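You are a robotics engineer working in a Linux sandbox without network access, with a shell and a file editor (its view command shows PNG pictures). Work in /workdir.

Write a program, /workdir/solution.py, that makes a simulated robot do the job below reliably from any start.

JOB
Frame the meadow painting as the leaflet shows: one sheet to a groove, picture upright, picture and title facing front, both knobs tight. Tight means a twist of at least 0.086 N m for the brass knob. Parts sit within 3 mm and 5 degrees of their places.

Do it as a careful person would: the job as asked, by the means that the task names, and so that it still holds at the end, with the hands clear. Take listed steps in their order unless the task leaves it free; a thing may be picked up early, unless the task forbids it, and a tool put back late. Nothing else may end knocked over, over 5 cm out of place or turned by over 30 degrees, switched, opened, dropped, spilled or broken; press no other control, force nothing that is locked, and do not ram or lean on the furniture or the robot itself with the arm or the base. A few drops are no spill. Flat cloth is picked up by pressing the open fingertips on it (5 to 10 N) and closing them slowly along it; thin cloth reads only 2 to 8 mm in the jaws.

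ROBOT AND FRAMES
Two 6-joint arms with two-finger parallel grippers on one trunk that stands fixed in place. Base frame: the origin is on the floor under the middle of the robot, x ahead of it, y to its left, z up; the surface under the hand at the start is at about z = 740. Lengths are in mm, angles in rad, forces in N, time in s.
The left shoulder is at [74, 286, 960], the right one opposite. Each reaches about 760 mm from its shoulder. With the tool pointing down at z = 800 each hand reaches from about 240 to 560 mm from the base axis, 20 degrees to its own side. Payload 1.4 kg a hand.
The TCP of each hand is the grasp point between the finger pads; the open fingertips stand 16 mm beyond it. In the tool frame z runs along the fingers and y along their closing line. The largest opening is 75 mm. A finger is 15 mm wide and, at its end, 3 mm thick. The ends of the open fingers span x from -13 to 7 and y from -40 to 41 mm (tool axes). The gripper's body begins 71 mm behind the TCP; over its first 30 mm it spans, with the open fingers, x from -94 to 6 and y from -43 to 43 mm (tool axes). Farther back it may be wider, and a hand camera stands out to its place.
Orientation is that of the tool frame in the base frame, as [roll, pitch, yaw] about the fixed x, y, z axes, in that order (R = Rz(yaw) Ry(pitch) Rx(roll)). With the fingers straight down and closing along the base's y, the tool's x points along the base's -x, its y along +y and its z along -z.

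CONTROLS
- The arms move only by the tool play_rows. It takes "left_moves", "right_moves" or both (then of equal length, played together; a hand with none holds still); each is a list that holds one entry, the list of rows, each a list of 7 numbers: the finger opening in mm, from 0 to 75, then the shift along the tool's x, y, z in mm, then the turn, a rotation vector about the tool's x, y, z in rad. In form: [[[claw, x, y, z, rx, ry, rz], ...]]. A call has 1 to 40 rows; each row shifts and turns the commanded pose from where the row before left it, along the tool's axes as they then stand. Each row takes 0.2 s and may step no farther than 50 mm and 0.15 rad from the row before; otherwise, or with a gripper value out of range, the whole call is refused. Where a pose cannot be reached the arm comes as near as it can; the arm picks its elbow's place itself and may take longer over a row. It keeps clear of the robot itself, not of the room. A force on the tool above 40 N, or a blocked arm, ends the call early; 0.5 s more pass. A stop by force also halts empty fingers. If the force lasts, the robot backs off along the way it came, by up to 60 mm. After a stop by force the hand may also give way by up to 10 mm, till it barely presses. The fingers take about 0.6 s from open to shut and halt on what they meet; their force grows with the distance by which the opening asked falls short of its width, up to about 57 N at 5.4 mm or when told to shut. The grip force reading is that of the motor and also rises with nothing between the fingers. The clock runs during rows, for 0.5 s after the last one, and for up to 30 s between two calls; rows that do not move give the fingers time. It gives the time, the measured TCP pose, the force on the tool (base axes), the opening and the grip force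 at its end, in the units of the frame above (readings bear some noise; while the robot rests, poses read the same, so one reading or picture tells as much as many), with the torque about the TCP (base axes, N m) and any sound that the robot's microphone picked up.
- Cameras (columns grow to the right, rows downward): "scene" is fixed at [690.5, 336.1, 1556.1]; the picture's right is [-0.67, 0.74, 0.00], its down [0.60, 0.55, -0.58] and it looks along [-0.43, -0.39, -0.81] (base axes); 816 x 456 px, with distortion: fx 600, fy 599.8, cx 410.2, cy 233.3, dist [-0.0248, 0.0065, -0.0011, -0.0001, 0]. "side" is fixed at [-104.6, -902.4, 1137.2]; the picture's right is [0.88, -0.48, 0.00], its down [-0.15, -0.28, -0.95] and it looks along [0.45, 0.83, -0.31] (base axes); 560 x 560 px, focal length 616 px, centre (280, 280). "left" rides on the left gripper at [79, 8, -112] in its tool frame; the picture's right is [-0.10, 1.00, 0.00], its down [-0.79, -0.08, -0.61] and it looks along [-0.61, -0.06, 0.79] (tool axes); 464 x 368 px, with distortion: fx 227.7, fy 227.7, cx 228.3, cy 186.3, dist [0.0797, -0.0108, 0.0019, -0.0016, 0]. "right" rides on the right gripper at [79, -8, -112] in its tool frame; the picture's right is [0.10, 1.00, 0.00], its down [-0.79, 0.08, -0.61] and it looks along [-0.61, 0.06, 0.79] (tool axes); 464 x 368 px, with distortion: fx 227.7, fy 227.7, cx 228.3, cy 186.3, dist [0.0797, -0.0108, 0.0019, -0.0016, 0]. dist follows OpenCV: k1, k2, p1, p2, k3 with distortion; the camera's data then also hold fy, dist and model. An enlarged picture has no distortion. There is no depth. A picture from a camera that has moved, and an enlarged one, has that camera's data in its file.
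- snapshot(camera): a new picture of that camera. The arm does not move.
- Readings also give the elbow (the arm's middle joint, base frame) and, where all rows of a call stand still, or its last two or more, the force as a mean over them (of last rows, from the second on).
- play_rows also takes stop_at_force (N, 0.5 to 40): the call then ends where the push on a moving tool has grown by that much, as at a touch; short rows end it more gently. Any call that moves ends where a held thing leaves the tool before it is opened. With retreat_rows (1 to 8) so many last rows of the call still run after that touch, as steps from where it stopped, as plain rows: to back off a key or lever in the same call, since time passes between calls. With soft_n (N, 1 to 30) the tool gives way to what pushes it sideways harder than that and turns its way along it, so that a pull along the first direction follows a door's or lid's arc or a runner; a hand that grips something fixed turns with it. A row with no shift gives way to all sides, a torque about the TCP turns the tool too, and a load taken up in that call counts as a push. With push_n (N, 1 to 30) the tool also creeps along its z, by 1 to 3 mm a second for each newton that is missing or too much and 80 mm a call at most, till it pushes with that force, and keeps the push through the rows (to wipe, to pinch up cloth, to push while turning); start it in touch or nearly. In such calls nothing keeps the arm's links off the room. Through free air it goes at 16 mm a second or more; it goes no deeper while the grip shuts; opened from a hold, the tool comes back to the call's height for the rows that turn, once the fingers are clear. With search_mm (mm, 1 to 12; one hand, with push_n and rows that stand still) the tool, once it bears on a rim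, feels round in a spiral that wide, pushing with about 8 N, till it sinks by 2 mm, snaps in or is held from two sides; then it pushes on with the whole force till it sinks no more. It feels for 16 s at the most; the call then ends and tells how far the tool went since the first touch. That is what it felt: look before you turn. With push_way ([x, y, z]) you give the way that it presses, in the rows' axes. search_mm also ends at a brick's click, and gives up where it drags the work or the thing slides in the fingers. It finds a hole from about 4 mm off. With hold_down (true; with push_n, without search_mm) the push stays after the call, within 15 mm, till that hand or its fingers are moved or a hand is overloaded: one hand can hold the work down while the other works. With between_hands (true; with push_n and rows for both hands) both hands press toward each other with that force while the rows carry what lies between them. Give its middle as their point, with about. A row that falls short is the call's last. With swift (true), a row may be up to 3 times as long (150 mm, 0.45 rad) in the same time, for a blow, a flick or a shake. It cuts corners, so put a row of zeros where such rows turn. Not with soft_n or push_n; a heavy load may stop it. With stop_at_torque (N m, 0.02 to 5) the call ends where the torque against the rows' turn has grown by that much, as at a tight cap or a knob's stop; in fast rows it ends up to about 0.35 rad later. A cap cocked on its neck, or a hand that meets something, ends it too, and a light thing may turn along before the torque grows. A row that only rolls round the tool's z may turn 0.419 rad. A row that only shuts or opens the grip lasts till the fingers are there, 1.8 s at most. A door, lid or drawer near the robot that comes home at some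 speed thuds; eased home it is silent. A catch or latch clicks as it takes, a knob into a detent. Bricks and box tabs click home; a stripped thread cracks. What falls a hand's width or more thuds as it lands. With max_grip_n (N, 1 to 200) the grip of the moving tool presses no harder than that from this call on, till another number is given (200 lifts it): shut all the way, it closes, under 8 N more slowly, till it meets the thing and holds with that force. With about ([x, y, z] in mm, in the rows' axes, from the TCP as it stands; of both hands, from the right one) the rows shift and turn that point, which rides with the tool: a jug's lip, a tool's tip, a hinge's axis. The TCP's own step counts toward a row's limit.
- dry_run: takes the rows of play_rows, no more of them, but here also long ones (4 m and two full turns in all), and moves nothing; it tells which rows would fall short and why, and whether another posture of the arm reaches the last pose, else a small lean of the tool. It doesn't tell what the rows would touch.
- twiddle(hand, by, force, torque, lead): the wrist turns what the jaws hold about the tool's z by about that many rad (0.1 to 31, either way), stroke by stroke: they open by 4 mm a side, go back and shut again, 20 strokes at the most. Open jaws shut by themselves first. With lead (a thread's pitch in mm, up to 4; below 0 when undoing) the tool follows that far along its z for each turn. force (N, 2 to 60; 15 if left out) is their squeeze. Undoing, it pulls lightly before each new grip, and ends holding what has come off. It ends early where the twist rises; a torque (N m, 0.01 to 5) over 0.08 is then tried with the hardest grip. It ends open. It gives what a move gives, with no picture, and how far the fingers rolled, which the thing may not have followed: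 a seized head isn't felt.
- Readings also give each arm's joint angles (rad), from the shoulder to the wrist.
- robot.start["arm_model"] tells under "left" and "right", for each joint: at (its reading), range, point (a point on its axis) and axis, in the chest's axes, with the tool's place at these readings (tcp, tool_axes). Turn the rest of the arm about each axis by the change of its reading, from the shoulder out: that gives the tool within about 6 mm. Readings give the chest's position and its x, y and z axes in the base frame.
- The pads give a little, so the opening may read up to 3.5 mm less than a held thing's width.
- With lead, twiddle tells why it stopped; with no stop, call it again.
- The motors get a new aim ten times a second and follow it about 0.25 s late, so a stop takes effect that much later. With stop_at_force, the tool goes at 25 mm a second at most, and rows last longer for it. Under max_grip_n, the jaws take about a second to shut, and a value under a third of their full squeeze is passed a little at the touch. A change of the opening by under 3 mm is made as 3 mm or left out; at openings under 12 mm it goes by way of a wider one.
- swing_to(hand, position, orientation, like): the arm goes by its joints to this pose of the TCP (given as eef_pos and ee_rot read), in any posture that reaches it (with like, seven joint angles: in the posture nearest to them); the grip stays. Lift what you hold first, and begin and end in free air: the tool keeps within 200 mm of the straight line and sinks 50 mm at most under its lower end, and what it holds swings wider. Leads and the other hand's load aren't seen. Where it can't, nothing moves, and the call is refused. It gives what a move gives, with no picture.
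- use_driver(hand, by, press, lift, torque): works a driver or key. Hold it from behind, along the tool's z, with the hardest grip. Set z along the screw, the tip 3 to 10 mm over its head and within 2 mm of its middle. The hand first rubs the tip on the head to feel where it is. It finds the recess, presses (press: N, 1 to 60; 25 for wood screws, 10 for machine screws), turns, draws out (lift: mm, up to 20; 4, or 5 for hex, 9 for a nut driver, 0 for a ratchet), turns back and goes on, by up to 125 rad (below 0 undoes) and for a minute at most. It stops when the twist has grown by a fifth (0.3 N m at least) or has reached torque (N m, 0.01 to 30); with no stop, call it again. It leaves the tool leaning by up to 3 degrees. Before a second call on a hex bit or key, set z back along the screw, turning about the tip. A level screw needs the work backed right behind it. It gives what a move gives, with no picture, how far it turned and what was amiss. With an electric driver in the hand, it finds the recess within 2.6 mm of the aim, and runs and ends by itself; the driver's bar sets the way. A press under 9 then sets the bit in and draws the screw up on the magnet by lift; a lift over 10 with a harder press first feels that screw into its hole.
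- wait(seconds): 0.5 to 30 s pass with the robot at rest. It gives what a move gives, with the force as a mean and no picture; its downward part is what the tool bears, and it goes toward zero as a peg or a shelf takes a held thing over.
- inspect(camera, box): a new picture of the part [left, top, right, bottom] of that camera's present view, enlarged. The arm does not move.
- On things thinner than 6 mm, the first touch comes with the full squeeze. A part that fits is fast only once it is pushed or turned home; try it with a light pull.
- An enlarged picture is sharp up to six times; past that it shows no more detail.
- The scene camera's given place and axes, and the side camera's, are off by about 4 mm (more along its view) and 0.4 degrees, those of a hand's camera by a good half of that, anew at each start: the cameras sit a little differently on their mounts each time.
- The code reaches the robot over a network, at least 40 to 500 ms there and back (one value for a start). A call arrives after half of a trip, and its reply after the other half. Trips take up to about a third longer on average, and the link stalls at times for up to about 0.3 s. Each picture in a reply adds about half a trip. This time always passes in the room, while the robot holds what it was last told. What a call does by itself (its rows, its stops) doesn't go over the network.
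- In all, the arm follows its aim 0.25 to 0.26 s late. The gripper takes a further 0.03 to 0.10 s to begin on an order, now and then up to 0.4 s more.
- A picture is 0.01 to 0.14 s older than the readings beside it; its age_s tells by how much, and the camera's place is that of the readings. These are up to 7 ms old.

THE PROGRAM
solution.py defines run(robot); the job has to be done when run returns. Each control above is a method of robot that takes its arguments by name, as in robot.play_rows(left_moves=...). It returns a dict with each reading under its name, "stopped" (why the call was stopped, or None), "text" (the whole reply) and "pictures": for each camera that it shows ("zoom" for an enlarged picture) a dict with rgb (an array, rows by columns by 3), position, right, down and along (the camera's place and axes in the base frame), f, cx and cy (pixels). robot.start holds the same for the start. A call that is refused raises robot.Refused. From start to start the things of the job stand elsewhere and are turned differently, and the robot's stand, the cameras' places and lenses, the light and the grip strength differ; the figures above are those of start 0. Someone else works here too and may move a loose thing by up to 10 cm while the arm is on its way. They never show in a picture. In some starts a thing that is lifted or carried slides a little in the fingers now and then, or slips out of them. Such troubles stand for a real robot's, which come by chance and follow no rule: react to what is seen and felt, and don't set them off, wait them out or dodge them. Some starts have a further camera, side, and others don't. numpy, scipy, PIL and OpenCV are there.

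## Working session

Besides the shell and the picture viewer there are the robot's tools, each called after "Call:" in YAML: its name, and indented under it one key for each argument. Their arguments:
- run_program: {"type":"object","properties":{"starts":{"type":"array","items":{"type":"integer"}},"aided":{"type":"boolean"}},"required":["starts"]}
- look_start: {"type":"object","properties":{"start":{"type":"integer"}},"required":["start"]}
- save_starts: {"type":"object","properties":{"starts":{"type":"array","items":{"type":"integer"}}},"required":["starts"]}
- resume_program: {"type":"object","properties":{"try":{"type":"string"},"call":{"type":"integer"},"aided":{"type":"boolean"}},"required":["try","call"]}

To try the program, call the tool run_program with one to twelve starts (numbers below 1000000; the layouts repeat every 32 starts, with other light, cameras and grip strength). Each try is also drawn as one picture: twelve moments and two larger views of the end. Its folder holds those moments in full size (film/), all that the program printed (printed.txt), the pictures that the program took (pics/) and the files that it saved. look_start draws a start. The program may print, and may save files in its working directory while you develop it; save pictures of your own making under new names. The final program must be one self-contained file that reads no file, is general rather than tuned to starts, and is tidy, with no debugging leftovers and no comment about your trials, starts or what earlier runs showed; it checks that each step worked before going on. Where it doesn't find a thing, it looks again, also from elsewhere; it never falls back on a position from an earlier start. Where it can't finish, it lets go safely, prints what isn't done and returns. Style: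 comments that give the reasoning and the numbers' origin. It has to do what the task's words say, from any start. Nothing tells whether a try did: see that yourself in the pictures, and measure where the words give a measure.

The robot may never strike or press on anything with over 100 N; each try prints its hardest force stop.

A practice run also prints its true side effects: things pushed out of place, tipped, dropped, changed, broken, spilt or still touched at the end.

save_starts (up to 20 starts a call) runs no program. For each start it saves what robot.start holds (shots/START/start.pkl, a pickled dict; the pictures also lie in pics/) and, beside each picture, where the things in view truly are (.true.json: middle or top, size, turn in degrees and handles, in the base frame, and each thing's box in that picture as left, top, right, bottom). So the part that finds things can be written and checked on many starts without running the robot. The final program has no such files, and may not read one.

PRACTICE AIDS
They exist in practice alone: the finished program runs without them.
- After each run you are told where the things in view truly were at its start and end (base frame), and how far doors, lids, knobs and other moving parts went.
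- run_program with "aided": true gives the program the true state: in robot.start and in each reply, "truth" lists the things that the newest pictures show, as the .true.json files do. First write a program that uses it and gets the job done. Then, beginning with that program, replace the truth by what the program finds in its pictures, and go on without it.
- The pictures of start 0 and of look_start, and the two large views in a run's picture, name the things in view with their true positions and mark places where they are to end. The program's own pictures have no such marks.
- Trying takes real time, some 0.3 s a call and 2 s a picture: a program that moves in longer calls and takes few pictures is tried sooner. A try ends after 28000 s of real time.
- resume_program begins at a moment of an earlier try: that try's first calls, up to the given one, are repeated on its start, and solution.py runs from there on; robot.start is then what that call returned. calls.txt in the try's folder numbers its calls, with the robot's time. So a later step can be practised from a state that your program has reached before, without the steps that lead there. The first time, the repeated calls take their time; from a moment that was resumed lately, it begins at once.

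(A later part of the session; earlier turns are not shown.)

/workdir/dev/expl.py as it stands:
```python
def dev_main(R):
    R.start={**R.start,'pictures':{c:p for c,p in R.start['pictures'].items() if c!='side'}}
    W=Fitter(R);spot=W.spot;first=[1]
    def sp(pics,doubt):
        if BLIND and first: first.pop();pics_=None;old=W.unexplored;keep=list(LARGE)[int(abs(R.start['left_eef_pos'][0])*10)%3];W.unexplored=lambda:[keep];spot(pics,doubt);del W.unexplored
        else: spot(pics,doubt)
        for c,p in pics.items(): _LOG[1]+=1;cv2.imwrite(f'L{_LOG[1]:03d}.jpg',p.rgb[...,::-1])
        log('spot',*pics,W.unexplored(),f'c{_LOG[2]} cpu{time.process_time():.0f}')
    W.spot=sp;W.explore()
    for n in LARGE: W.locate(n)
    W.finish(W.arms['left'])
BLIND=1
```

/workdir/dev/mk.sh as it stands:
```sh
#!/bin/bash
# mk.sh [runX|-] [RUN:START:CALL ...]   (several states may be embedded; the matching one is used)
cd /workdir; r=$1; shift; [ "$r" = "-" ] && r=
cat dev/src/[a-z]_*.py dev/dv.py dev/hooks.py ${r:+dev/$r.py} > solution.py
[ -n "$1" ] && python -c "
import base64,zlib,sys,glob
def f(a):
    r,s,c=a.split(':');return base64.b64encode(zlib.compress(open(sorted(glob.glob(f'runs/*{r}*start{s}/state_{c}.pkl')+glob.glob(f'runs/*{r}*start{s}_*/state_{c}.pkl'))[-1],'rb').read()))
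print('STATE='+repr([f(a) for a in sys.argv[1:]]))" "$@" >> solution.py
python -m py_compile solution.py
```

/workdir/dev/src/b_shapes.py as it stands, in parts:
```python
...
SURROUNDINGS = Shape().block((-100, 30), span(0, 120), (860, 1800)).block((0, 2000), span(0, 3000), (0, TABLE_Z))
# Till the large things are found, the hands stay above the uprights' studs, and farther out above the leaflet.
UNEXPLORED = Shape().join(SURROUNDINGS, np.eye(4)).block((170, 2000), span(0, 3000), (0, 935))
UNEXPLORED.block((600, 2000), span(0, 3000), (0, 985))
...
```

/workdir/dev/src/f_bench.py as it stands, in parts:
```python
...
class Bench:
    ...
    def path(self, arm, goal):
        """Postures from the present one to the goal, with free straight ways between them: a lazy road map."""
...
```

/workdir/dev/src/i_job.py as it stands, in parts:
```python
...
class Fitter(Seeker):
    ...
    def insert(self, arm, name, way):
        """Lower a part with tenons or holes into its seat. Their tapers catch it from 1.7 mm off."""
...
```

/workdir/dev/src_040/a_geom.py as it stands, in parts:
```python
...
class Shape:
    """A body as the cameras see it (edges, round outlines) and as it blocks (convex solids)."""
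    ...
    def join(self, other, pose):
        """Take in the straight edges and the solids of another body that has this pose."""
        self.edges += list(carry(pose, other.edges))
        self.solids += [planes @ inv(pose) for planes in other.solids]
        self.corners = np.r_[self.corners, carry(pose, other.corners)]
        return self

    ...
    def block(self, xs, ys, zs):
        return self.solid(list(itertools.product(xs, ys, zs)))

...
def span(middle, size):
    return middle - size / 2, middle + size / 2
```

```bash
cd /workdir; cat dev/src/i_job.py | tail -n +291
```

```text
        ease, arm, push = self.choose(PRESSES[name], {arm: self.ease(arm, name, self.pose("foot") @ way[1:], PRESSES[name])
                                                      for arm in self.arms.values()})
        if ease <= 0:
            raise Trouble(f"no hand can press the {name} home")
        end, _, start = self.pose("foot") @ way @ push.tools[0]
        self.make_way(arm, [start @ AWAY, start, end])
        self.set_claw(arm, 0)
        self.travel(arm, arm.solve(start @ AWAY)[0])
        self.look([arm.hand], {"foot": lying(1.2, 0.4)}, beside=POSTS)
        end, _, start = self.pose("foot") @ way @ push.tools[0]
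        self.settle(arm, start, 1)
        self.glide(arm, end, stride=3)
        self.retreat(arm)
        self.set_claw(arm, 40)
        self.check(name)

    # The knobs ---------------------------------------------------------------

    def knob_gap(self, arm, name):
        """Look at a knob on its stud; how far it stands above the top rail."""
        doubts = {name: spread((0.3, 0.3, 1), (0.5, 0.5, 0)), "foot": lying(2, 0.7)}
        self.look([arm.hand], doubts, carry(self.pose(name), 3 * BEADS[name]), ["top rail"])
        return self.poses[name][2, 3] - self.poses["top rail"][2, 3] - TOP_HEIGHT

    def screw(self, name):
        """Run a knob down with a grip so light that it slips at the stop; then tighten it with a firmer one."""
        length, arm, grasp = self.stroke(name)
        if length < 40:
            raise Trouble(f"no hand can turn the {name}")
        wide = open_width(name, grasp.widths[0])

        def tool(degrees):
            # Toward the end the fingertips stay up, clear of the rail.
            spot = shift(*self.poses[name][:2, 3], max(self.poses[name][2, 3] - 0.5, TOP_Z + 2))
            return self.pose("foot") @ spot @ turn(Z, -degrees) @ grasp.tools[0]

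        def swing(start, end):
            self.glide(arm, *map(tool, np.linspace(start, end, int(abs(end - start) / 7) + 2)[1:]), rest=0)

        def centre():
            gap = self.knob_gap(arm, name)
            self.settle(arm, tool(0), 1.2)
            return gap

        def work(grip, ends):
            """Turn on to each of these angles with this grip, or with none; the mean torque read at them."""
            if grip:
                self.set_claw(arm, 0, max_grip_n=grip)
                if not self.grips(arm, grasp):
                    raise Trouble(f"the {arm.hand} hand missed the {name}")
            torques = []
            for start, end in zip((0, *ends), ends):
                swing(start, end)
                torques.append(self.reply[arm.hand + "_ft_torque"][2])
            self.set_claw(arm, wide)
            swing(ends[-1], 0)
            return np.mean(torques)

        self.make_way(arm, [tool(0) @ AWAY, *map(tool, range(0, length + 1, 30))])
        self.set_claw(arm, wide)
        self.travel(arm, arm.solve(tool(0) @ AWAY)[0])
        self.knob_gap(arm, name)
        self.settle(arm, tool(0) @ shift(z=-15), 1.2)
        self.settle(arm, tool(0), 1.2)
        gaps = [np.inf, centre()]
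        # The gap is seen to about 0.4 mm, so a small one that no longer shrinks also means that the knob is down.
        while gaps[-1] > 0.35 and not gaps[-2] - 0.25 < gaps[-1] < 1.2:
            if len(gaps) > 12:
                raise Trouble(f"the {name} does not run down")
            for _ in range(int(min(gaps[-1] + 0.2, 1.2) / PITCH * 360 / length) + 1):
                work(LIGHT_GRIP, [length])
            gaps.append(centre())
        # Short strokes, since this twist is nearly enough to turn the frame. The joints' friction is taken off it.
        ends, twists = range(7, 43, 7), [0.0]
        friction = work(0, ends)
        for grip in FIRM_GRIPS:
            twists.append(work(grip, ends) - friction)
            if min(twists[-2:]) > TIGHT + 0.03:
                self.tight.add(name)
                return self.back_off(arm)
            centre()
        raise Trouble(f"the {name} does not get tight")

    # Making ready ------------------------------------------------------------

    def foot_goal(self):
        """The place nearest to the handiest one that the foot can slide to, clear of all things."""
        foot, others = self.pose("foot"), [name for name in self.known() if self.holder[name] is None and name != "foot"]

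        def room(poses):
            beads = carry(poses, BEADS["foot"])
            return np.array([SHAPES[name].gap(carry(inv(self.pose(name)), beads)).min(axis=-1) for name in others])

        goals = [level(x, foot[1, 3] + y, FOOT_Z, angle)
                 for x in range(380, 560, 10) for y in range(-40, 41, 10) for angle in range(-12, 13, 4)]
        need = np.minimum(room(foot[None]) - 1, 14)  # it ends up to 6 mm from where it is sent
        for goal in sorted(goals, key=lambda goal: unhandy(goal) + apart(goal, foot)[0] / 200):
            if (room(np.array([blend(foot, goal, part) for part in (1, 0.8, 0.6, 0.4, 0.2)])) > need).all():
                return goal
        return foot

    def draw_foot(self):
        """Slide the foot to a handier place, lifted just enough to take most of its weight."""
        goal = self.foot_goal()
        if unhandy(self.pose("foot")) < max(unhandy(goal) + 0.5, 1):
            return
        way = [shift(z=2) @ blend(self.pose("foot"), goal, part) for part in (0, 0.25, 0.5, 0.75, 1)]
        eases = {arm: np.minimum(self.taking(arm, "foot"), self.ease(arm, "foot", way, GRASPS["foot"])) for arm in self.arms.values()}
        ease, arm, grasp = self.choose(GRASPS["foot"], eases)
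        if ease <= 0:
            return
        self.take(arm, "foot", grasp)
        hold = inv(self.poses["foot"])
        # Under the foot's weight the hand sags by about 6 mm, and friction holds it back by about as much.
        beyond = shift(*5 * unit(goal[:3, 3] - self.pose("foot")[:3, 3])) @ goal @ hold
        self.glide(arm, shift(z=10) @ arm.pose(arm.goal), shift(z=10) @ beyond, beyond, stride=4)
        self.leave_foot(arm)
        self.look([arm.hand], {"foot": lying(3, 2)})

    def leave_foot(self, arm):
        self.relax(arm)
        self.let_go(arm, "foot", None)
        self.put("foot", level(*self.pose("foot")[:2, 3], FOOT_Z, heading(self.pose("foot"))))

    def fetch_early(self, name):
        """Stand a part at a handier place if it could not be taken well once the frame is up."""
        if self.holder[name] not in HANDS:
            later = self.finished(name).first_hold(name)[0]
            if later > GOOD - 0.15:
                return
            plans = [(*self.stopover(name, arm, GRASPS[name], self.taking(arm, name)), arm) for arm in self.arms.values()]
            ease, hold, _, arm = max(plans, key=lambda plan: plan[0])
            if ease <= max(later, 0):
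                return
            self.take(arm, name, hold)
        arm = self.arms[self.holder[name]]
        ease, _, pose = self.stopover(name, arm, self.hold(name), np.ones(1))
        if ease <= 0:
            raise Trouble(f"there is no place for the {name}")
        self.set_down(arm, name, pose)

    def set_down(self, arm, name, pose):
        tool = pose @ inv(self.poses[name])
        self.make_way(arm, [shift(z=LIFT) @ tool, tool, tool @ AWAY])
        self.travel(arm, arm.solve(shift(z=LIFT) @ tool)[0])
        self.look([arm.hand], {name: self.slide(name)})
        tool = pose @ inv(self.poses[name])
        self.settle(arm, shift(z=5) @ tool, 1)
        self.glide(arm, shift(z=-1.5) @ tool, stride=2)
        self.let_go(arm, name, None)
        self.put(name, pose)
        self.locate(name)  # it may have toppled

    # The whole job -----------------------------------------------------------

    def seated(self, name):
        """Whether a part was last seen in its place; a knob may still be at the top of its thread."""
        if self.holder.get(name) != "foot" or name in self.lost:
            return False
        if name in KNOBS:
            return np.linalg.norm(self.poses[name][:3, 3] - SEATS[name][:3, 3]) < THREAD + 2
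        far, angle = np.min([apart(self.poses[name], way) for way in (SEATS[name], SEATS[name] @ FLIP)[:1 + name.endswith("rail")]], axis=0)
        # The top rail goes along with the uprights' tilt.
        return far < (5 if name == "top rail" else 2.2) and angle < 3.5

    def bring(self, name):
        """Get a part into its place, changing the grip on the way as often as it takes."""
        for _ in range(8):
            if self.seated(name):
                return self.screw(name) if name in KNOBS else None
            if self.holder[name] == "foot" and name in PRESSES:
                self.press(name)
            elif self.holder[name] not in HANDS:
                ease, arm, grasp = self.first_hold(name)
                if ease <= 0:
                    raise Trouble(f"there is no way to take the {name}")
                self.take(arm, name, grasp)
            else:
                self.pass_on(self.arms[self.holder[name]], name)
        raise Trouble(f"the {name} does not stay in its place")

    def pass_on(self, arm, name):
        """Fit a held part if that is easy from this hold, else hand it over or set it down."""
        hold = self.hold(name)
        direct = self.fitting(arm, name, hold).max()
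        plans = [(direct + 0.15, functools.partial(self.fit_part, arm, name))]
        for change, enough in self.changes(name, bool(hold.fits[0]) or name in SMALL):
            # Anything but a plain hand-over takes two more grips, so it has to be clearly needed.
            if max(ease for ease, _ in plans) < min(enough, GOOD - 0.15 * (change != self.meeting)):
                ease, _, *plan = change(name, arm, hold, np.ones(1))
                step = self.set_down if change == self.stopover else self.hand_over
                plans.append((ease, functools.partial(step, arm, name, *plan)))
        ease, step = max(plans, key=lambda plan: plan[0])
        if ease <= 0:
            raise Trouble(f"there is no way to fit the {name}")
        step()

    def withdraw(self, arm):
        """Back a hand out of whatever it was doing."""
        if "foot" in self.things(arm.hand):
            self.leave_foot(arm)
        for held in self.things(arm.hand):
            if arm.claw > 0:
                self.let_go(arm, held, None)
        self.retreat(arm)

    def persist(self, step, *arguments, tries=10):
        """Do a step, once all things are found. After a mishap, get the hands clear and begin it anew."""
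        for self.failures in range(tries):
            try:
                for arm in self.arms.values() if self.failures else ():
                    self.withdraw(arm)
                for name in SHAPES:  # the large things come first
                    if name in self.lost:
                        self.locate(name)
                return step(*arguments)
            except (Trouble, self.robot.Refused) as trouble:
                print(f"Trouble: {trouble}.")
        raise Trouble(f"{tries} tries at one step have failed")

    def work(self):
        self.explore()
        self.persist(self.draw_foot)
        self.persist(self.fetch_early, "title block")
        for name in SEATS:
            self.persist(self.bring, name)

    def undone(self):
        return [name for name in SEATS if not self.seated(name) or name in KNOBS and name not in self.tight]

    def put_away(self, arm, name):
        """Stand a held part back where it is kept, or else on any free spot."""
        hold = self.hold(name)
        free = [self.pose(holder) @ pose for holder, pose in self.berths(name) if holder != "foot"]
        pose = next((pose for pose in free if self.taking(arm, name, pose, hold)[0] > 0 and self.room_for(name, pose)), None)
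        pose = self.stopover(name, arm, hold, np.ones(1))[2] if pose is None else pose
        if pose is None:
            raise Trouble(f"there is no place for the {name}")
        self.set_down(arm, name, pose)

    def finish(self, arm):
        """Leave a hand empty and clear of everything."""
        self.withdraw(arm)
        for name in self.things(arm.hand):
            self.put_away(arm, name)
        self.park(arm)


def unhandy(foot):
    """How far a pose of the foot is from where both hands reach all of the frame; up to 1 is good enough."""
    x, y = foot[:2, 3]
    return max((432 - x) / 14, (x - 432) / 30) + max(abs(y) - 60, 0) / 150 + abs(heading(foot)) / 14
```

```bash
cd /workdir; . dev/env; python - <<'E'
import sys
sys.path.insert(0,'dev');from sub import sub
sub('b_shapes.py','UNEXPLORED = Shape().join(SURROUNDINGS, np.eye(4)).block((170, 2000), span(0, 3000), (0, 935))','UNEXPLORED = copy.deepcopy(SURROUNDINGS).block((170, 2000), span(0, 3000), (0, 935))')
E
dev/mk.sh expl; timeout 500 python dev/smoke.py 10 12 2>&1 | tail -20; cat dev/hooks.py; cat dev/src/c_wscan.py
```

```text
crash KeyError('enough')
park left c0
park right c1
spot scene ['foot', 'rack', 'leaflet'] c3 cpu2
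spot right ['foot', 'rack', 'leaflet'] c5 cpu3
spot left ['foot', 'rack', 'leaflet'] c7 cpu5
spot right ['foot', 'rack', 'leaflet'] c9 cpu6
spot right ['foot', 'rack', 'leaflet'] c11 cpu8
FAILED                  ~^^^^^^^^   File "/workdir/dev/smoke.py", line 18, in snapshot     def snapshot(s,camera): return {**s.rep(),'pictures':s.start['pictures']}                                       ~~~~~^^   File "/workdir/dev/smoke.py", line 11, in rep     if s.n>int(sys.argv[2]): raise KeyError('enough')                              ^^^^^^^^^^^^^^^^^^^^^^^^ KeyError: 'enough' 
END c13 cpu8

# dev logging by wrapping methods
import builtins
_LOG=[None,0,0]
def log(*a):
    if _LOG[0] is None: _LOG[0]=open('trace.txt','w')
    builtins.print(*[f'{x:.2f}' if isinstance(x,float) else vec(x) if isinstance(x,np.ndarray) else x for x in a],file=_LOG[0],flush=True)
def save_fit(fit,tag):
    _LOG[1]+=1;cv2.imwrite(f'L{_LOG[1]:03d}.jpg',fit_image(fit,tag)[...,::-1],[1,85])
    log(f'  L{_LOG[1]:03d}',tag,show(fit))
def hook(cls,name,before=None,after=None):
    if not hasattr(cls,name): return
    old=getattr(cls,name)
    def new(self,*a,**k):
        if before: before(self,*a,**k)
        r=old(self,*a,**k)
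        if after: after(self,r,*a,**k)
        return r
    setattr(cls,name,new)
def brief(x): return x.hand if isinstance(x,Arm) else x if isinstance(x,(str,int,float)) else ('tool'+vec(six(x.tools[0]).round().astype(int)) if isinstance(x,Grasps) and len(x.tools)==1 else '')
_TR={};_NOW={}
TNAME={'foot':'frame foot','board':'frame parts board','rack':'sheet rack','leaflet':'frame leaflet',**dict.fromkeys(POSTS,'frame upright'),**dict.fromkeys(KNOBS,'brass knob')}
TMID={'foot':(0,0,-11),'bottom rail':(0,0,5),'top rail':(0,0,10),'title block':(0,0,4),**dict.fromkeys(POSTS,(0,3,84.5)),**dict.fromkeys(KNOBS,(0,0,10.8)),**dict.fromkeys(SHEETS,(0,0,74))}
def _truth(ts):
    for t in ts:
        old=_TR.setdefault(t['name'],[]);c=np.array(t['centre'])
        if old and min(np.linalg.norm(c-o) for o in old)>3 and t['name'] in('frame foot','sheet rack','frame parts board','frame leaflet'): log('  MOVED',t['name'],c,t['yaw'],t['tilt'],f'c{_LOG[2]}')
        if not old or min(np.linalg.norm(c-o) for o in old)>3: old.append(c)
    for n in {t['name'] for t in ts}:
        new=[t for t in ts if t['name']==n]
        _NOW[n]=new+[t for t in _NOW.get(n,[]) if n in('frame upright','brass knob') and len(new)<2 and np.linalg.norm(np.subtract(t['centre'],new[0]['centre']))>30][:1]
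def truth_of(W,name):
    c=carry(W.pose(name),TMID.get(name,(SHAPES[name].corners.min(0)+SHAPES[name].corners.max(0))/2));ts=_NOW.get(TNAME.get(name,name))
    return c,ts and min(ts,key=lambda t:np.linalg.norm(c-t['centre']))
def truth_err(W,name,base='foot'):
    (c,t),(c0,t0)=truth_of(W,name),truth_of(W,base)
    if not(t and t0): return ''
    return f"err{vec(((c-t['centre'])-(c0-t0['centre']))@W.pose('foot')[:3,:3])} tilt{lean(W.pose(name)):.0f}/{t['tilt']}"
class Counter:
    def __init__(s,r): s._r=r;s.start=r.start;s.Refused=r.Refused
    def __getattr__(s,n):
        f=getattr(s._r,n)
        def g(*a,**k):
            _LOG[2]+=1;r=f(*a,**k)
            if r.get('stopped'): log('  STOP',r['stopped'])
            for key in r:
                if 'sound' in key or 'hear' in key: log('  SOUND',r[key])
            if any(w in r.get('text','') for w in('thud','click','crack')): log('  SOUND',r['text'][-120:].replace('\n',' '))
            _truth(r.get('truth') or [])
            return r
        return g
_view=Worker.view
def _view2(s,camera,lens,names,eye=None):
    v=_view(s,camera,lens,names,eye);v.how=(camera,list(names),eye,{h:(a.joints,a.slack) for h,a in s.arms.items()});return v
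Worker.view=_view2
def _match(s,fit,views,doubts):
    save_fit(fit,'+'.join(v.how[0][:2] for v in views))
    pics=[dict(how=v.how,png=cv2.imencode('.png',v.picture.rgb)[1],f=v.picture.f,middle=v.picture.middle,pose=v.picture.pose) for v in views]
    pickle.dump((get_state(s),doubts,pics,_NOW),open(f'L{_LOG[1]:03d}.pkl','wb'))
hook(Worker,'match',after=_match)
hook(Worker,'settle',after=lambda s,r,arm,pose,tol,point=(0,0,0),run_up=(),rounds=0:log('  settle',tol,carry(pose,point)-carry(arm.pose(),point),'trim',arm.trim,f'c{_LOG[2]}'))
hook(Worker,'sight',after=lambda s,r,arm,*a:log('  sight',arm.hand,*[f"{x[2]}{vec(six(inv(arm.pose()@arm.camera())@s.pose(x[2])@x[3]))}" for x in r]))
def _flaws(s,r,*a):
    for a in s.arms.values(): log('flaws',a.hand,a.flaws[0]/DEG,a.flaws[3,:3],a.flaws[3,3:]/DEG,a.flaws[4,:3])
    log('bases',*[six(s.pose(n))[[0,1,5]] for n in('foot','board','rack')])
hook(Worker,'survey',after=_flaws)
for _n in ('take','hand_over','set_down','fit_part','insert','thread','let_go','park','screw','draw_foot','locate','withdraw','retreat','fetch_early','press','wiggle','finish'):
    hook(Fitter,_n,before=(lambda n:lambda s,*a,**k:log(n,*[brief(x) for x in (*a,*k.values())],f'c{_LOG[2]}'))(_n))
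hook(Bench,'path',after=lambda s,r,arm,goal:r is None and log('  nopath',arm.hand,s.clearance(arm,np.array([arm.joints,goal]),s.tool_balls(arm),company=s.company(s.other(arm)))))
def _at(s,name):
    T=inv(s.site(name)@SEATS[name])@s.pose(name)
    return six(T@(FLIP if name.endswith('rail') and abs(heading(T))>90 else np.eye(4)))
hook(Fitter,'measure',after=lambda s,r,arm,name:log('    at',sh(name),_at(s,name),truth_err(s,name),f'c{_LOG[2]}'))
hook(Fitter,'check',after=lambda s,r,name:log('    sits',sh(name),_at(s,name),truth_err(s,name),f'c{_LOG[2]}'))
hook(Fitter,'lag',after=lambda s,r,arm,*a:log('  lag',float(r),arm.pose()[:3,3]-arm.pose(arm.goal)[:3,3],s.reply[arm.hand+'_contact_force']))
hook(Fitter,'close_on',after=lambda s,r,arm,name,g:log('  width',s.reply[arm.hand+'_gripper_width'],'of',g.widths[0],s.reply[arm.hand+'_grip_force'],six(s.poses[name]@g.tools[0])))
def load_state(robot,blob):
    import base64,zlib
    ds=[pickle.loads(zlib.decompress(base64.b64decode(b))) for b in blob]
    d,n=min(ds,key=lambda e:sum(np.abs(np.array(robot.start[h+'_joint angles'])[JOINTS]-e[0]['arms'][h]['joints']).sum() for h in HANDS));_LOG[2]=n
    W=set_state(d,robot)
    if 'lenses' not in d:
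        W.lenses={}
        for c in('scene','side','left','right'):
            try: W.lenses[c]=Lens(robot.snapshot(camera=c)['pictures'][c])
            except robot.Refused: pass
        W.fixed=[c for c in W.lenses if c not in HANDS];W.overview()
    return W
def save_state(W,tag):
    pickle.dump((get_state(W),_LOG[2]),open(f'state_{_LOG[2]}.pkl','wb'));log('STATE',tag,'call',_LOG[2],f'cpu{time.process_time():.0f}')
hook(Fitter,'knob_gap',after=lambda s,r,arm,name:log('    gap',float(r),truth_err(s,name,'top rail')))
hook(Fitter,'above',after=lambda s,r,*a:log('  above',float(r)))
def _tq(s,r,arm,*a,**k):
    if arm.claw==0 and not s.things(arm.hand) and abs(arm.opening-17)<4: log('    tq',s.reply[arm.hand+'_grip_force'],s.reply[arm.hand+'_ft_torque'][2])
hook(Worker,'glide',after=_tq)
hook(Fitter,'bring',before=lambda s,name:save_state(s,name))
def _err(s,name):
    c,t=truth_of(s,name);P=s.pose(name)
    return f"{c.round()} h{heading(P):.0f} lean{lean(P):.0f} truth {t and (t['centre'],t['yaw']+90,t['tilt'])}"
hook(Seeker,'confirm',after=lambda s,r,name,pose:log('  confirm',name,r,six(pose.astype(float)).round(),'->',_err(s,name),s.holder[name],f'c{_LOG[2]}'))
hook(Seeker,'suspects',after=lambda s,r,name,middle,ov:r and log('  suspects',middle[:2].round(),*[f"{l:.2f}@{p[0,3]:.0f},{p[1,3]:.0f}" for l,p in r[:3]]))
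hook(Worker,'survey',before=lambda s:[log('scan',n,_err(s,n)) for n in LARGE])
hook(Seeker,'overview',after=lambda s,r:log('  slab',six(s.poses['slab']),'foot-truth',truth_of(s,'foot')[1] and truth_of(s,'foot')[0]-truth_of(s,'foot')[1]['centre']))
_solve=Fit.solve
def _solve2(self,*a):
    f=_solve(self,*a)
    if sys._getframe(1).f_code.co_name=='confirm':
        n=f.bodies[0];_CF.append(f);log('    rival',f"{f.count[n]}/{f.support(n):.2f} s{f.score():.1f}",six(f[n]).round())
    return f
Fit.solve=_solve2;_CF=[]
def _cf(s,r,name,pose):
    if _CF: f=max(_CF,key=Fit.score);_match(s,f,f.views,{name:spread(3,5)});_CF.clear()
hook(Seeker,'confirm',after=_cf)
def print(*a): log('TROUBLE' if str(a[0]).startswith('Trouble') else 'PRINT',*a,f'c{_LOG[2]}')
Fitter.persist.__kwdefaults__['tries']=5
_run=run
def run(robot):
    import traceback,builtins
    R=Counter(robot);_truth(robot.start.get('truth') or [])
    try:
        if 'STATE' in globals() and robot.start['time_s']>1: dev_resume(load_state(R,STATE))
        else: dev_main(R)
    except Exception as e: log('FAILED',*traceback.format_exc().split('\n')[-9:]);builtins.print('crash',repr(e)[:150])
    log('END',f'c{_LOG[2]}',f'cpu{time.process_time():.0f}')
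def dev_main(R): _run(R)
def dev_resume(W):
    for name in SEATS:
        if W.holder[name]!='foot' or name in KNOBS and W.poses[name][2,3]>TOP_Z+1: W.persist(W.bring,name)
    for a in W.arms.values(): W.finish(a)
    print(W.undone())
hook(Seeker,'locate_held',after=lambda s,r,name:log('  REFOUND',name,carry(inv(s.poses[name]),(-2,0,9)),_err(s,name)))


# ---------------------------------------------------------------------------
# Seeking a body that may be anywhere
# ---------------------------------------------------------------------------

SIGHTS = unit(np.random.default_rng(0).standard_normal((400, 3)))  # about 10 degrees apart


@functools.lru_cache(maxsize=None)
def sketches(shape, count=72):
    """For each of the sights, points spread over the edges that show from there, and those edges' directions."""
    random, found = np.random.default_rng(0), []
    for sight in SIGHTS:
        eye = shape.corners.mean(axis=0) + 700 * sight
        edges = shape.outline(eye)
        ways = edges[:, 1] - edges[:, 0]
        ends = np.r_[0, np.linalg.norm(np.cross(ways, sight), axis=1).cumsum()]
        part, edge = np.modf(np.interp(np.linspace(0, ends[-1], 6 * count + 2)[1:-1], ends, np.arange(len(ends))))
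        points, ways = edges[edge.astype(int), 0] + part[:, None] * ways[edge.astype(int)], ways[edge.astype(int)]
        shown = np.r_[np.flatnonzero(~shape.hides(points, eye)), 0]
        pick = random.permutation(shown[np.linspace(0, len(shown) - 1, count, endpoint=False).astype(int)])
        found.append(np.r_[points[pick], unit(ways[pick])])
    return np.array(found, np.float32).reshape(len(SIGHTS), 2, count, 3)


@functools.lru_cache(maxsize=None)
def rests(shape):
    """The poses in which a body lies still on level ground, with its middle over the origin."""
    hull, middle, found = ConvexHull(shape.corners), (shape.corners.min(axis=0) + shape.corners.max(axis=0)) / 2, []
    for plane in np.unique(hull.equations.round(3), axis=0):
        down = unit(plane[:3] + 1e-6)
        pose = frame(rot(unit(np.cross(down, -Z)) * np.arccos(-down[2]))) @ shift(*-middle)
        corners = carry(pose, shape.corners)
        base = corners[corners[:, 2] < corners[:, 2].min() + 0.1, :2]
        # It tips over if its middle is not well above that face, or is high above a small one.
        if ConvexHull(base, qhull_options="QJ").equations[:, 2].max() < 0.2 * corners[:, 2].min():
            found.append(shift(z=-corners[:, 2].min()) @ pose)
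    return np.array(found)


def leanings(shape):
    """The poses in which a body lies with one end or side up on the board, the foot or the like."""
    poses = np.array([turn(axis, angle) @ pose for axis in (X, Y) for angle in (-14, 14) for pose in rests(shape)])
    poses[:, :3, 3] -= carry(poses, [shape.corners.mean(axis=0)])[:, 0] * (1, 1, 0)
    poses[:, 2, 3] -= carry(poses, shape.corners)[..., 2].min(axis=1)
    return poses


def likeness(picture, shape, poses, blur, count=None):
    """For each pose, the share of the body's edges that have one of the picture's within about `blur` mm."""
    if len(poses) > 4000:
        return np.concatenate([likeness(picture, shape, part, blur, count)
                               for part in np.array_split(poses, len(poses) // 3000 + 1)])
    seen = (inv(picture.pose) @ poses).astype(np.float32)
    middles = carry(seen, [shape.corners.mean(axis=0)])
    sketch = sketches(shape)[((-middles @ seen[:, :3, :3])[:, 0] @ SIGHTS.T).argmax(axis=1), :, :count]
    turned = np.ascontiguousarray(np.moveaxis(sketch @ np.swapaxes(seen[:, None, :3, :3], -1, -2), (1, 3), (0, 1)))
    (x, y, z), (dx, dy, dz) = turned[0] + seen[:, :3, 3].T[..., None], turned[1]
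    z = np.maximum(z, 1)
    u, v = (w / z * float(picture.f) + float(middle) for w, middle in zip((x, y), picture.middle))
    width = np.maximum(blur * picture.f / np.maximum(middles[..., 2], 1), 1.2).astype(np.float32)
    return picture.nearness(u, v, np.arctan2(x * dz - z * dx, z * dy - y * dz), width).mean(axis=1)


def scan(pictures, shape, guesses, step, keep=4):
    """The most likely places of a body, best first, from guesses about `step` mm apart. It is kept at their heights."""
    def ranked(poses, *how):
        return poses[np.argsort(-sum(likeness(picture, shape, poses, *how) for picture in pictures))]

    def busy(picture):
        """Most guesses lie on the bare table, with no edge anywhere near their middles."""
        seen = carry(inv(picture.pose), guesses[:, :3, :3] @ middle + guesses[:, :3, 3])
        u, v = np.clip(picture.pixels(seen) + 1.5, 0, picture.size + 1).astype(int).T
        return picture.distances.min(axis=0)[v, u] < np.minimum((2 + radius / 5) * picture.f / seen[:, 2], 250)

    random, middle = np.random.default_rng(0), shape.corners.mean(axis=0)
    radius = np.linalg.norm(shape.corners - middle, axis=1).max()
    poses = guesses[np.any([busy(picture) for picture in pictures], axis=0)]
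    if not len(poses):
        return []
    poses = ranked(poses, 0.7 * step, 20)[:6000]
    for blur, rivals in zip(step * np.array([0.7, 0.5, 0.35, 0.22, 0.14]), (150, 80, 40, 20, keep)):
        poses = ranked(poses, blur)
        # Guesses that are nearly alike count once, so that rival solutions stay alive.
        marks, best = carry(poses, middle + radius * np.eye(3)).reshape(-1, 9), []
        left = np.arange(len(poses))
        while len(left) and len(best) < rivals:
            best.append(poses[left[0]])
            left = left[np.abs(marks[left] - marks[left[0]]).max(axis=1) > 1.5 * step]
        poses = np.repeat(best, 6000 // len(best), axis=0)
        noise = random.standard_normal((len(poses), 3)) * blur * random.uniform(0, 1.2, (len(poses), 1))
        pivots = carry(poses, [middle])[:, 0]
        turns = rot(noise[:, 2:] * Z / radius * 1.5)
        poses = frame(turns, pivots + noise * (1, 1, 0) - np.einsum("nij,nj->ni", turns, pivots)) @ poses
    return best
```

```bash
cd /workdir; cat dev/src/c_vision.py
```

```text
# ---------------------------------------------------------------------------
# Seeing: the edges of the shapes are fitted to the edges in the pictures
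# ---------------------------------------------------------------------------

EDGE_FLOOR = 1.6  # tone per pixel; the wood's grain stays under it
EDGE_TRUST = 0.5  # weight of an edge point; neighbours share their errors, so it counts as 1.4 pixels of noise
CREASE = 0.4  # an edge within a body's outline has its own colour on both sides, so it is faint and counts less
BINS = 12  # edges are sorted by direction


class Lens:
    """A camera without distortion, and its pose."""

    def __init__(self, data):
        # OpenCV counts from the middle of the first pixel, the cameras from its corner.
        self.f, self.middle = data["f"], np.array([data["cx"], data["cy"]]) - 0.5
        self.size, axes = np.array(data["rgb"].shape[1::-1]), np.c_[data["right"], data["down"], data["along"]]
        self.pose = frame(Rotation.from_matrix(axes).as_matrix(), data["position"])

    def at(self, pose):
        moved = copy.copy(self)
        moved.pose = pose
        return moved

    def pixels(self, points):
        """Where points show that are given in the camera's frame."""
        return self.middle + self.f * points[..., :2] / np.maximum(points[..., 2:], 1.0)

    def shows(self, points):
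        pixels = self.pixels(points)
        return np.all((pixels >= 3) & (pixels <= self.size - 4), axis=-1) & (points[..., 2] > 0)


class Picture(Lens):
    """One picture, freed of distortion."""

    def __init__(self, data):
        super().__init__(data)
        self.rgb = np.ascontiguousarray(data["rgb"])
        if "dist" in data:
            def matrix(fy):
                return np.array([[self.f, 0, self.middle[0]], [0, fy, self.middle[1]], [0, 0, 1]])
            maps = cv2.initUndistortRectifyMap(matrix(data["fy"]), np.asarray(data["dist"], float), None,
                                               matrix(self.f), self.rgb.shape[1::-1], cv2.CV_32FC1)
            self.rgb = cv2.remap(self.rgb, *maps, cv2.INTER_CUBIC, borderMode=cv2.BORDER_REPLICATE)
        # The root of the brightness gives edges in the shade the same weight as those in the light.
        self.tone = cv2.GaussianBlur(np.sqrt(self.rgb.astype(np.float32) * 255), (0, 0), 0.8)
        self.explained = np.zeros(self.rgb.shape[:2], np.uint8)  # where edges do not count in a search

    def sample(self, pixels):
        pixels = pixels.astype(np.float32)
        return cv2.remap(self.tone, pixels[..., 0], pixels[..., 1], cv2.INTER_LINEAR, borderMode=cv2.BORDER_REPLICATE)

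    def distances(self):
        """For each direction of the normal, every pixel's distance from the next such edge; 255 outside."""
        smooth = cv2.GaussianBlur(self.tone, (0, 0), 0.7)
        gx, gy = (cv2.Sobel(smooth, cv2.CV_32F, *d) for d in ((1, 0), (0, 1)))
        xx, yy, xy = (gx * gx).sum(2), (gy * gy).sum(2), (gx * gy).sum(2)
        angle = 0.5 * np.arctan2(2 * xy, xx - yy)
        strength = np.sqrt(xx + yy) / 8
        floor = max(EDGE_FLOOR, 2.5 * float(np.median(strength)))
        dx, dy = ((strength * f(angle) * 50).astype(np.int16) for f in (np.cos, np.sin))
        found = cv2.Canny(dx, dy, floor * 50, floor * 100, L2gradient=True) > 255 * self.explained
        maps = []
        for k in range(BINS):
            alike = found & (np.cos(2 * (angle - k * np.pi / BINS)) > np.cos(2 * 16 * DEG))
            faint, firm = (np.minimum(cv2.distanceTransform((~edges).astype(np.uint8), cv2.DIST_L2, 3), 254)
                           for edges in (alike, alike & (strength > 4 * floor)))
            # Faint lines are common and prove little, so even a hit on one counts as 1.3 pixels off.
            maps.append(np.pad(np.minimum(np.hypot(faint, 1.3), firm), 1, constant_values=255))
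        return np.array(maps, np.float32)

    def nearness(self, u, v, angles, width):
        """1 for a pixel on an edge with a normal at that angle, a half if it is `width` off."""
        u, v = (np.clip(w + 1.5, 0, size + 1).astype(int) for w, size in zip((u, v), self.size))
        far = self.distances[np.round(angles / np.pi * BINS).astype(int) % BINS, v, u]
        # A point that has left the picture speaks neither for nor against.
        return np.where(far == 255, 0.2, 1 / (1 + (far / width) ** 2))


def place(poses, chain):
    """A chain is a list of poses and names of poses, each given in the frame of the one before."""
    pose = np.eye(4)
    for link in chain:
        pose = pose @ (poses[link] if isinstance(link, str) else link)
    return pose


class View:
    """A picture, the chain of its camera, the bodies to fit (name: shape, chain) and those that only hide."""

    def __init__(self, picture, camera, bodies, screens=()):
        self.picture, self.camera, self.bodies, self.screens = picture, camera, bodies, list(screens)

    def trace(self, poses, spacing):
        """Pick points on all edges that this view should show."""
        picture, camera = self.picture, place(poses, self.camera)
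        blockers = [(shape, inv(place(poses, chain)) @ camera, grow)
                    for group, grow in ((self.bodies.values(), -0.15), (self.screens, 0.6)) for shape, chain in group]
        seen, normals, bodies = [], [], []
        for k, (shape, to_body, _) in enumerate(blockers[:len(self.bodies)]):
            ends = carry(inv(to_body), shape.outline(to_body[:3, 3]))
            ends = ends[ends[..., 2].min(axis=1) > 15]
            way = np.diff(picture.pixels(ends), axis=1)[:, 0]
            length = np.linalg.norm(way, axis=1)
            counts = np.where(length < 1.5, 0, np.clip(np.round(length / spacing), 1, 400)).astype(int)
            index = np.repeat(np.arange(len(ends)), counts)
            part = ((np.arange(len(index)) - (counts.cumsum() - counts)[index] + 0.5) / counts[index])[:, None]
            # Spaced evenly in the picture, not along the edge.
            part = part * ends[index, 0, 2:] / (part * ends[index, 0, 2:] + (1 - part) * ends[index, 1, 2:])
            seen.append(ends[index, 0] * (1 - part) + ends[index, 1] * part)
            normals.append(unit(way[index])[:, ::-1] * (1, -1))
            bodies.append(np.full(len(index), k))
        seen, normals, bodies = map(np.concatenate, (seen, normals, bodies))
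        clear = picture.shows(seen)
        for blocker, to_body, grow in blockers:
            clear[clear] = ~blocker.hides(carry(to_body, seen[clear]), to_body[:3, 3], grow)
        self.seen, self.normals, bodies = seen[clear], normals[clear], bodies[clear]
        self.names, self.weights, self.points = np.array(list(self.bodies))[bodies], np.ones(len(bodies)), {}
        for k, (name, (shape, to_body, _)) in enumerate(zip(self.bodies, blockers)):
            own, aside = self.seen[bodies == k], 0.4 * np.pad(self.normals[bodies == k], ((0, 0), (0, 1)))
            within = [shape.hides(carry(to_body, 1.5 * (own + side * aside)), to_body[:3, 3], 0) for side in (-1, 1)]
            self.points[name], self.weights[bodies == k] = carry(to_body, own), np.where(within[0] & within[1], CREASE, 1)

    def project(self, poses):
        to_camera = inv(place(poses, self.camera))
        return self.picture.pixels(np.concatenate(
            [carry(to_camera @ place(poses, chain), self.points[name]) for name, (_, chain) in self.bodies.items()]))

    def match(self, reach):
        """Offset along the normal from each traced point to the most fitting edge, and that edge's worth."""
        if not len(self.seen):
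            return np.zeros(0), np.zeros(0)
        steps = np.arange(-2 * reach - 2, 2 * reach + 2.1, 0.5)
        across = self.picture.pixels(self.seen)[:, None] + steps[:, None] * self.normals[:, None]
        along = self.normals[:, None, ::-1] * (1, -1)
        tone = np.mean([self.picture.sample(across + t * along) for t in (-2, -1, 0, 1, 2)], axis=0)
        slope = np.linalg.norm(tone[:, 2:] - tone[:, :-2], axis=2)
        before, at, after = slope[:, :-2], slope[:, 1:-1], slope[:, 2:]
        steps = steps[2:-2]
        worth = at ** 2 / (at ** 2 + (2 * EDGE_FLOOR) ** 2)
        score = np.where((at >= before) & (at > after), worth * at ** 0.25, 0) * np.exp(-0.5 * (steps / reach) ** 2)
        row, best = np.arange(len(score)), score.argmax(axis=1)
        bend = np.minimum(before - 2 * at + after, -1e-6)[row, best]
        offset = steps[best] + 0.5 * np.clip(0.5 * (before - after)[row, best] / bend, -1, 1)
        return offset, np.where(score[row, best] > 0, worth[row, best], 0)

    def insight(self, poses, name, spots, found=False):
        """For each spot, what this view tells of how one body lies to the others there, as an inverse covariance.

        That is by the edges that should show, or only by those that are `found` in the picture.
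        """
        self.trace(poses, 4)
        # An edge fixes a body across the plane through itself and the eye; 10 mm of it do so to 0.4 mm.
        camera, weights = place(poses, self.camera), self.weights * 4 * self.seen[:, 2] / self.picture.f * 0.6
        planes = unit(np.c_[self.normals, -(self.normals * self.seen[:, :2]).sum(axis=1) / self.seen[:, 2]]) @ camera[:3, :3].T
        if found:
            weights = weights * lies_on(*self.match(1.2))
        weights = weights * np.exp(-0.5 * (cdist(spots, carry(camera, self.seen)) / 28) ** 2)
        doubts = [np.linalg.inv(np.einsum("sn,ni,nj->sij", weights * pick, planes, planes) + 1e-4 * np.eye(3))
                  for pick in (self.names == name, self.names != name)]
        return np.linalg.inv(sum(doubts) + 0.25 ** 2 * np.eye(3))  # the shapes are true to about 0.25 mm


def lies_on(offset, worth):
    return (np.abs(offset) < 1.0) & (worth > 0.3)


class Fit:
    """Finds the free poses at which the views' bodies lie on the pictures' edges.

    `free` gives for each such pose the square root of its covariance, so that
    the unknowns z count in standard deviations and |z|^2 is their prior.
    """

    def __init__(self, poses, free, views):
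        self.prior, self.views = poses, views
        self.free = {name: root[:, np.abs(root).any(axis=0)] for name, root in free.items()}
        ends = np.cumsum([0] + [root.shape[1] for root in self.free.values()])
        self.slots = {name: slice(a, b) for name, a, b in zip(self.free, ends, ends[1:])}
        self.z = np.zeros(ends[-1])
        self.covariance = np.eye(ends[-1])
        self.bodies = list(dict.fromkeys(name for view in views for name in view.bodies))
        self.count, self.total = dict.fromkeys(self.bodies, 0), dict.fromkeys(self.bodies, 0)  # points found and sought

    def __getitem__(self, name):
        return self.prior[name] @ twist(self.free[name] @ self.z[self.slots[name]]) if name in self.free else self.prior[name]

    def poses(self):
        return {name: self[name] for name in self.prior}

    def rates(self, view, spacing):
        """Trace a view; how the pixels of its points move with z."""
        poses = self.poses()
        view.trace(poses, spacing)
        pixels = view.project(poses)
        rates = np.zeros((len(pixels), 2, len(self.z)))
        links = {link for chain in (view.camera, *(chain for _, chain in view.bodies.values()))
                 for link in chain if isinstance(link, str)}
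        for name in links & set(self.free):
            for k, column in enumerate(self.free[name].T, self.slots[name].start):
                rates[..., k] = (view.project({**poses, name: poses[name] @ twist(1e-3 * column)}) - pixels) / 1e-3
        return rates

    def search(self, views, names, samples=3000):
        """Anneal a swarm of guesses for these bodies, from the doubt that is left down to about two pixels."""
        random, root, voters = np.random.default_rng(0), np.linalg.cholesky(self.covariance), []
        for view in views:
            rates = self.rates(view, 5) @ root
            # A small body gets as many votes as a large one.
            shares = sum((view.names == name) / max(view.weights[view.names == name].sum(), 1) for name in names)
            pick = random.random(len(rates)) < view.weights * shares * 300 / len(names) / len(views)
            voters.append((view.picture, view.picture.pixels(view.seen[pick]), np.arctan2(*view.normals[pick].T[::-1]), rates[pick]))
        rates = np.concatenate([rates for *_, rates in voters])
        if len(rates) < 6:
            return
        _, sizes, modes = np.linalg.svd(rates.reshape(-1, len(self.z)) / np.sqrt(len(rates)), full_matrices=False)
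        # Only the ways of moving that show in these pictures are tried.
        sizes, modes = sizes[:max(1, np.sum(sizes > 0.2))], modes[:max(1, np.sum(sizes > 0.2))]

        def scores(swarm, width):
            near = [picture.nearness(*(pixels[:, k] + swarm @ (modes @ moves[:, k].T) for k in (0, 1)), angles, width)
                    for picture, pixels, angles, moves in voters]
            return np.concatenate(near, axis=1).mean(axis=1) - 0.004 * (swarm ** 2).sum(axis=1)

        swarm = 1.2 * random.standard_normal((3 * samples, len(sizes))) * (np.arange(3 * samples) > 0)[:, None]
        width = max(2.0, sizes[0] / 7)
        for left in range(int(np.log(width / 1.5) / np.log(1.45)) + 2, -1, -1):
            ranked = swarm[np.argsort(-scores(swarm, width))]
            # Guesses that are nearly alike count once, so that rival solutions stay alive.
            cells = np.round(ranked[:samples // 2] * sizes / (2 * width))
            best = ranked[np.sort(np.unique(cells, axis=0, return_index=True)[1])[:8 + 8 * left]]
            stride = np.minimum(0.6, width / np.maximum(sizes, 1e-6))
            noise = random.standard_normal((samples, len(sizes))) * stride * random.uniform(0.2, 1.2, (samples, 1))
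            swarm = np.r_[best, best[random.integers(len(best), size=samples)] + noise]
            width = max(1.5, width / 1.45)
        self.z = self.z + root @ (best[0] @ modes)

    def refine(self, views, names, reaches=(3, 2, 1.5, 1.2)):
        """Robust Gauss-Newton steps on the distances from these bodies' points to the nearest edges."""
        for reach in reaches:
            rate = np.concatenate([np.einsum("nkd,nk->nd", self.rates(view, 6), view.normals) for view in views])
            offset, worth = np.concatenate([view.match(reach) for view in views], axis=1)
            bodies, step = np.concatenate([view.names for view in views]), np.zeros(len(self.z))
            trust = EDGE_TRUST * worth * np.concatenate([view.weights for view in views]) * np.isin(bodies, names)
            for _ in range(6):
                weight = trust / (1 + ((offset - rate @ step) / (0.5 * reach)) ** 2) ** 2
                information = np.eye(len(step)) + rate.T @ (rate * weight[:, None])
                step = np.linalg.solve(information, rate.T @ (weight * offset) - self.z)
            self.z = self.z + step
        self.covariance = np.linalg.inv(information)
        for name in names:
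            self.count[name] = int(lies_on(offset - rate @ step, worth)[bodies == name].sum())
            self.total[name] = int((bodies == name).sum())
        return self

    def solve(self, last=None):
        """Take in the views one by one. The body `last` is only sought after that, in all of them at once."""
        first = [name for name in self.bodies if name != last]
        for k, view in enumerate(self.views if first else ()):
            self.search([view], first)
            if last or view is not self.views[-1]:
                self.refine(self.views[:k + 1], first, (3, 1.5))
        if last:
            self.search(self.views, [last])
        return self.refine(self.views, self.bodies)

    def support(self, *names):
        """The share of these bodies' edge points that were found."""
        return sum(self.count[name] for name in names) / max(1, sum(self.total[name] for name in names))

    def score(self):
        """Each body earns up to 60 for the share of its edges that were found."""
        return sum(self.support(name) * min(count, 60) for name, count in self.count.items()) - 0.1 * self.z @ self.z

    def sees(self, *names):
        """Whether bodies are there. On floor boards, up to six in ten of a small one's points find some edge by chance."""
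        return sum(self.count[name] for name in names) >= 15 and self.support(*names) > (0.55 if names[0] in FAINT else 0.7)

    def misses(self, *names, share=0.45):
        """Whether bodies should show and do not."""
        return sum(self.total[name] for name in names) >= 15 and self.support(*names) < share

    def root(self, name):
        """Square root of the covariance that is left for a free pose."""
        slot = self.slots[name]
        return self.free[name] @ np.linalg.cholesky(self.covariance[slot, slot])
```

```bash
cd /workdir; sed -i 's/^BLIND=1/BLIND=0/' dev/expl.py; dev/mk.sh expl
```

```text
(no output)
```

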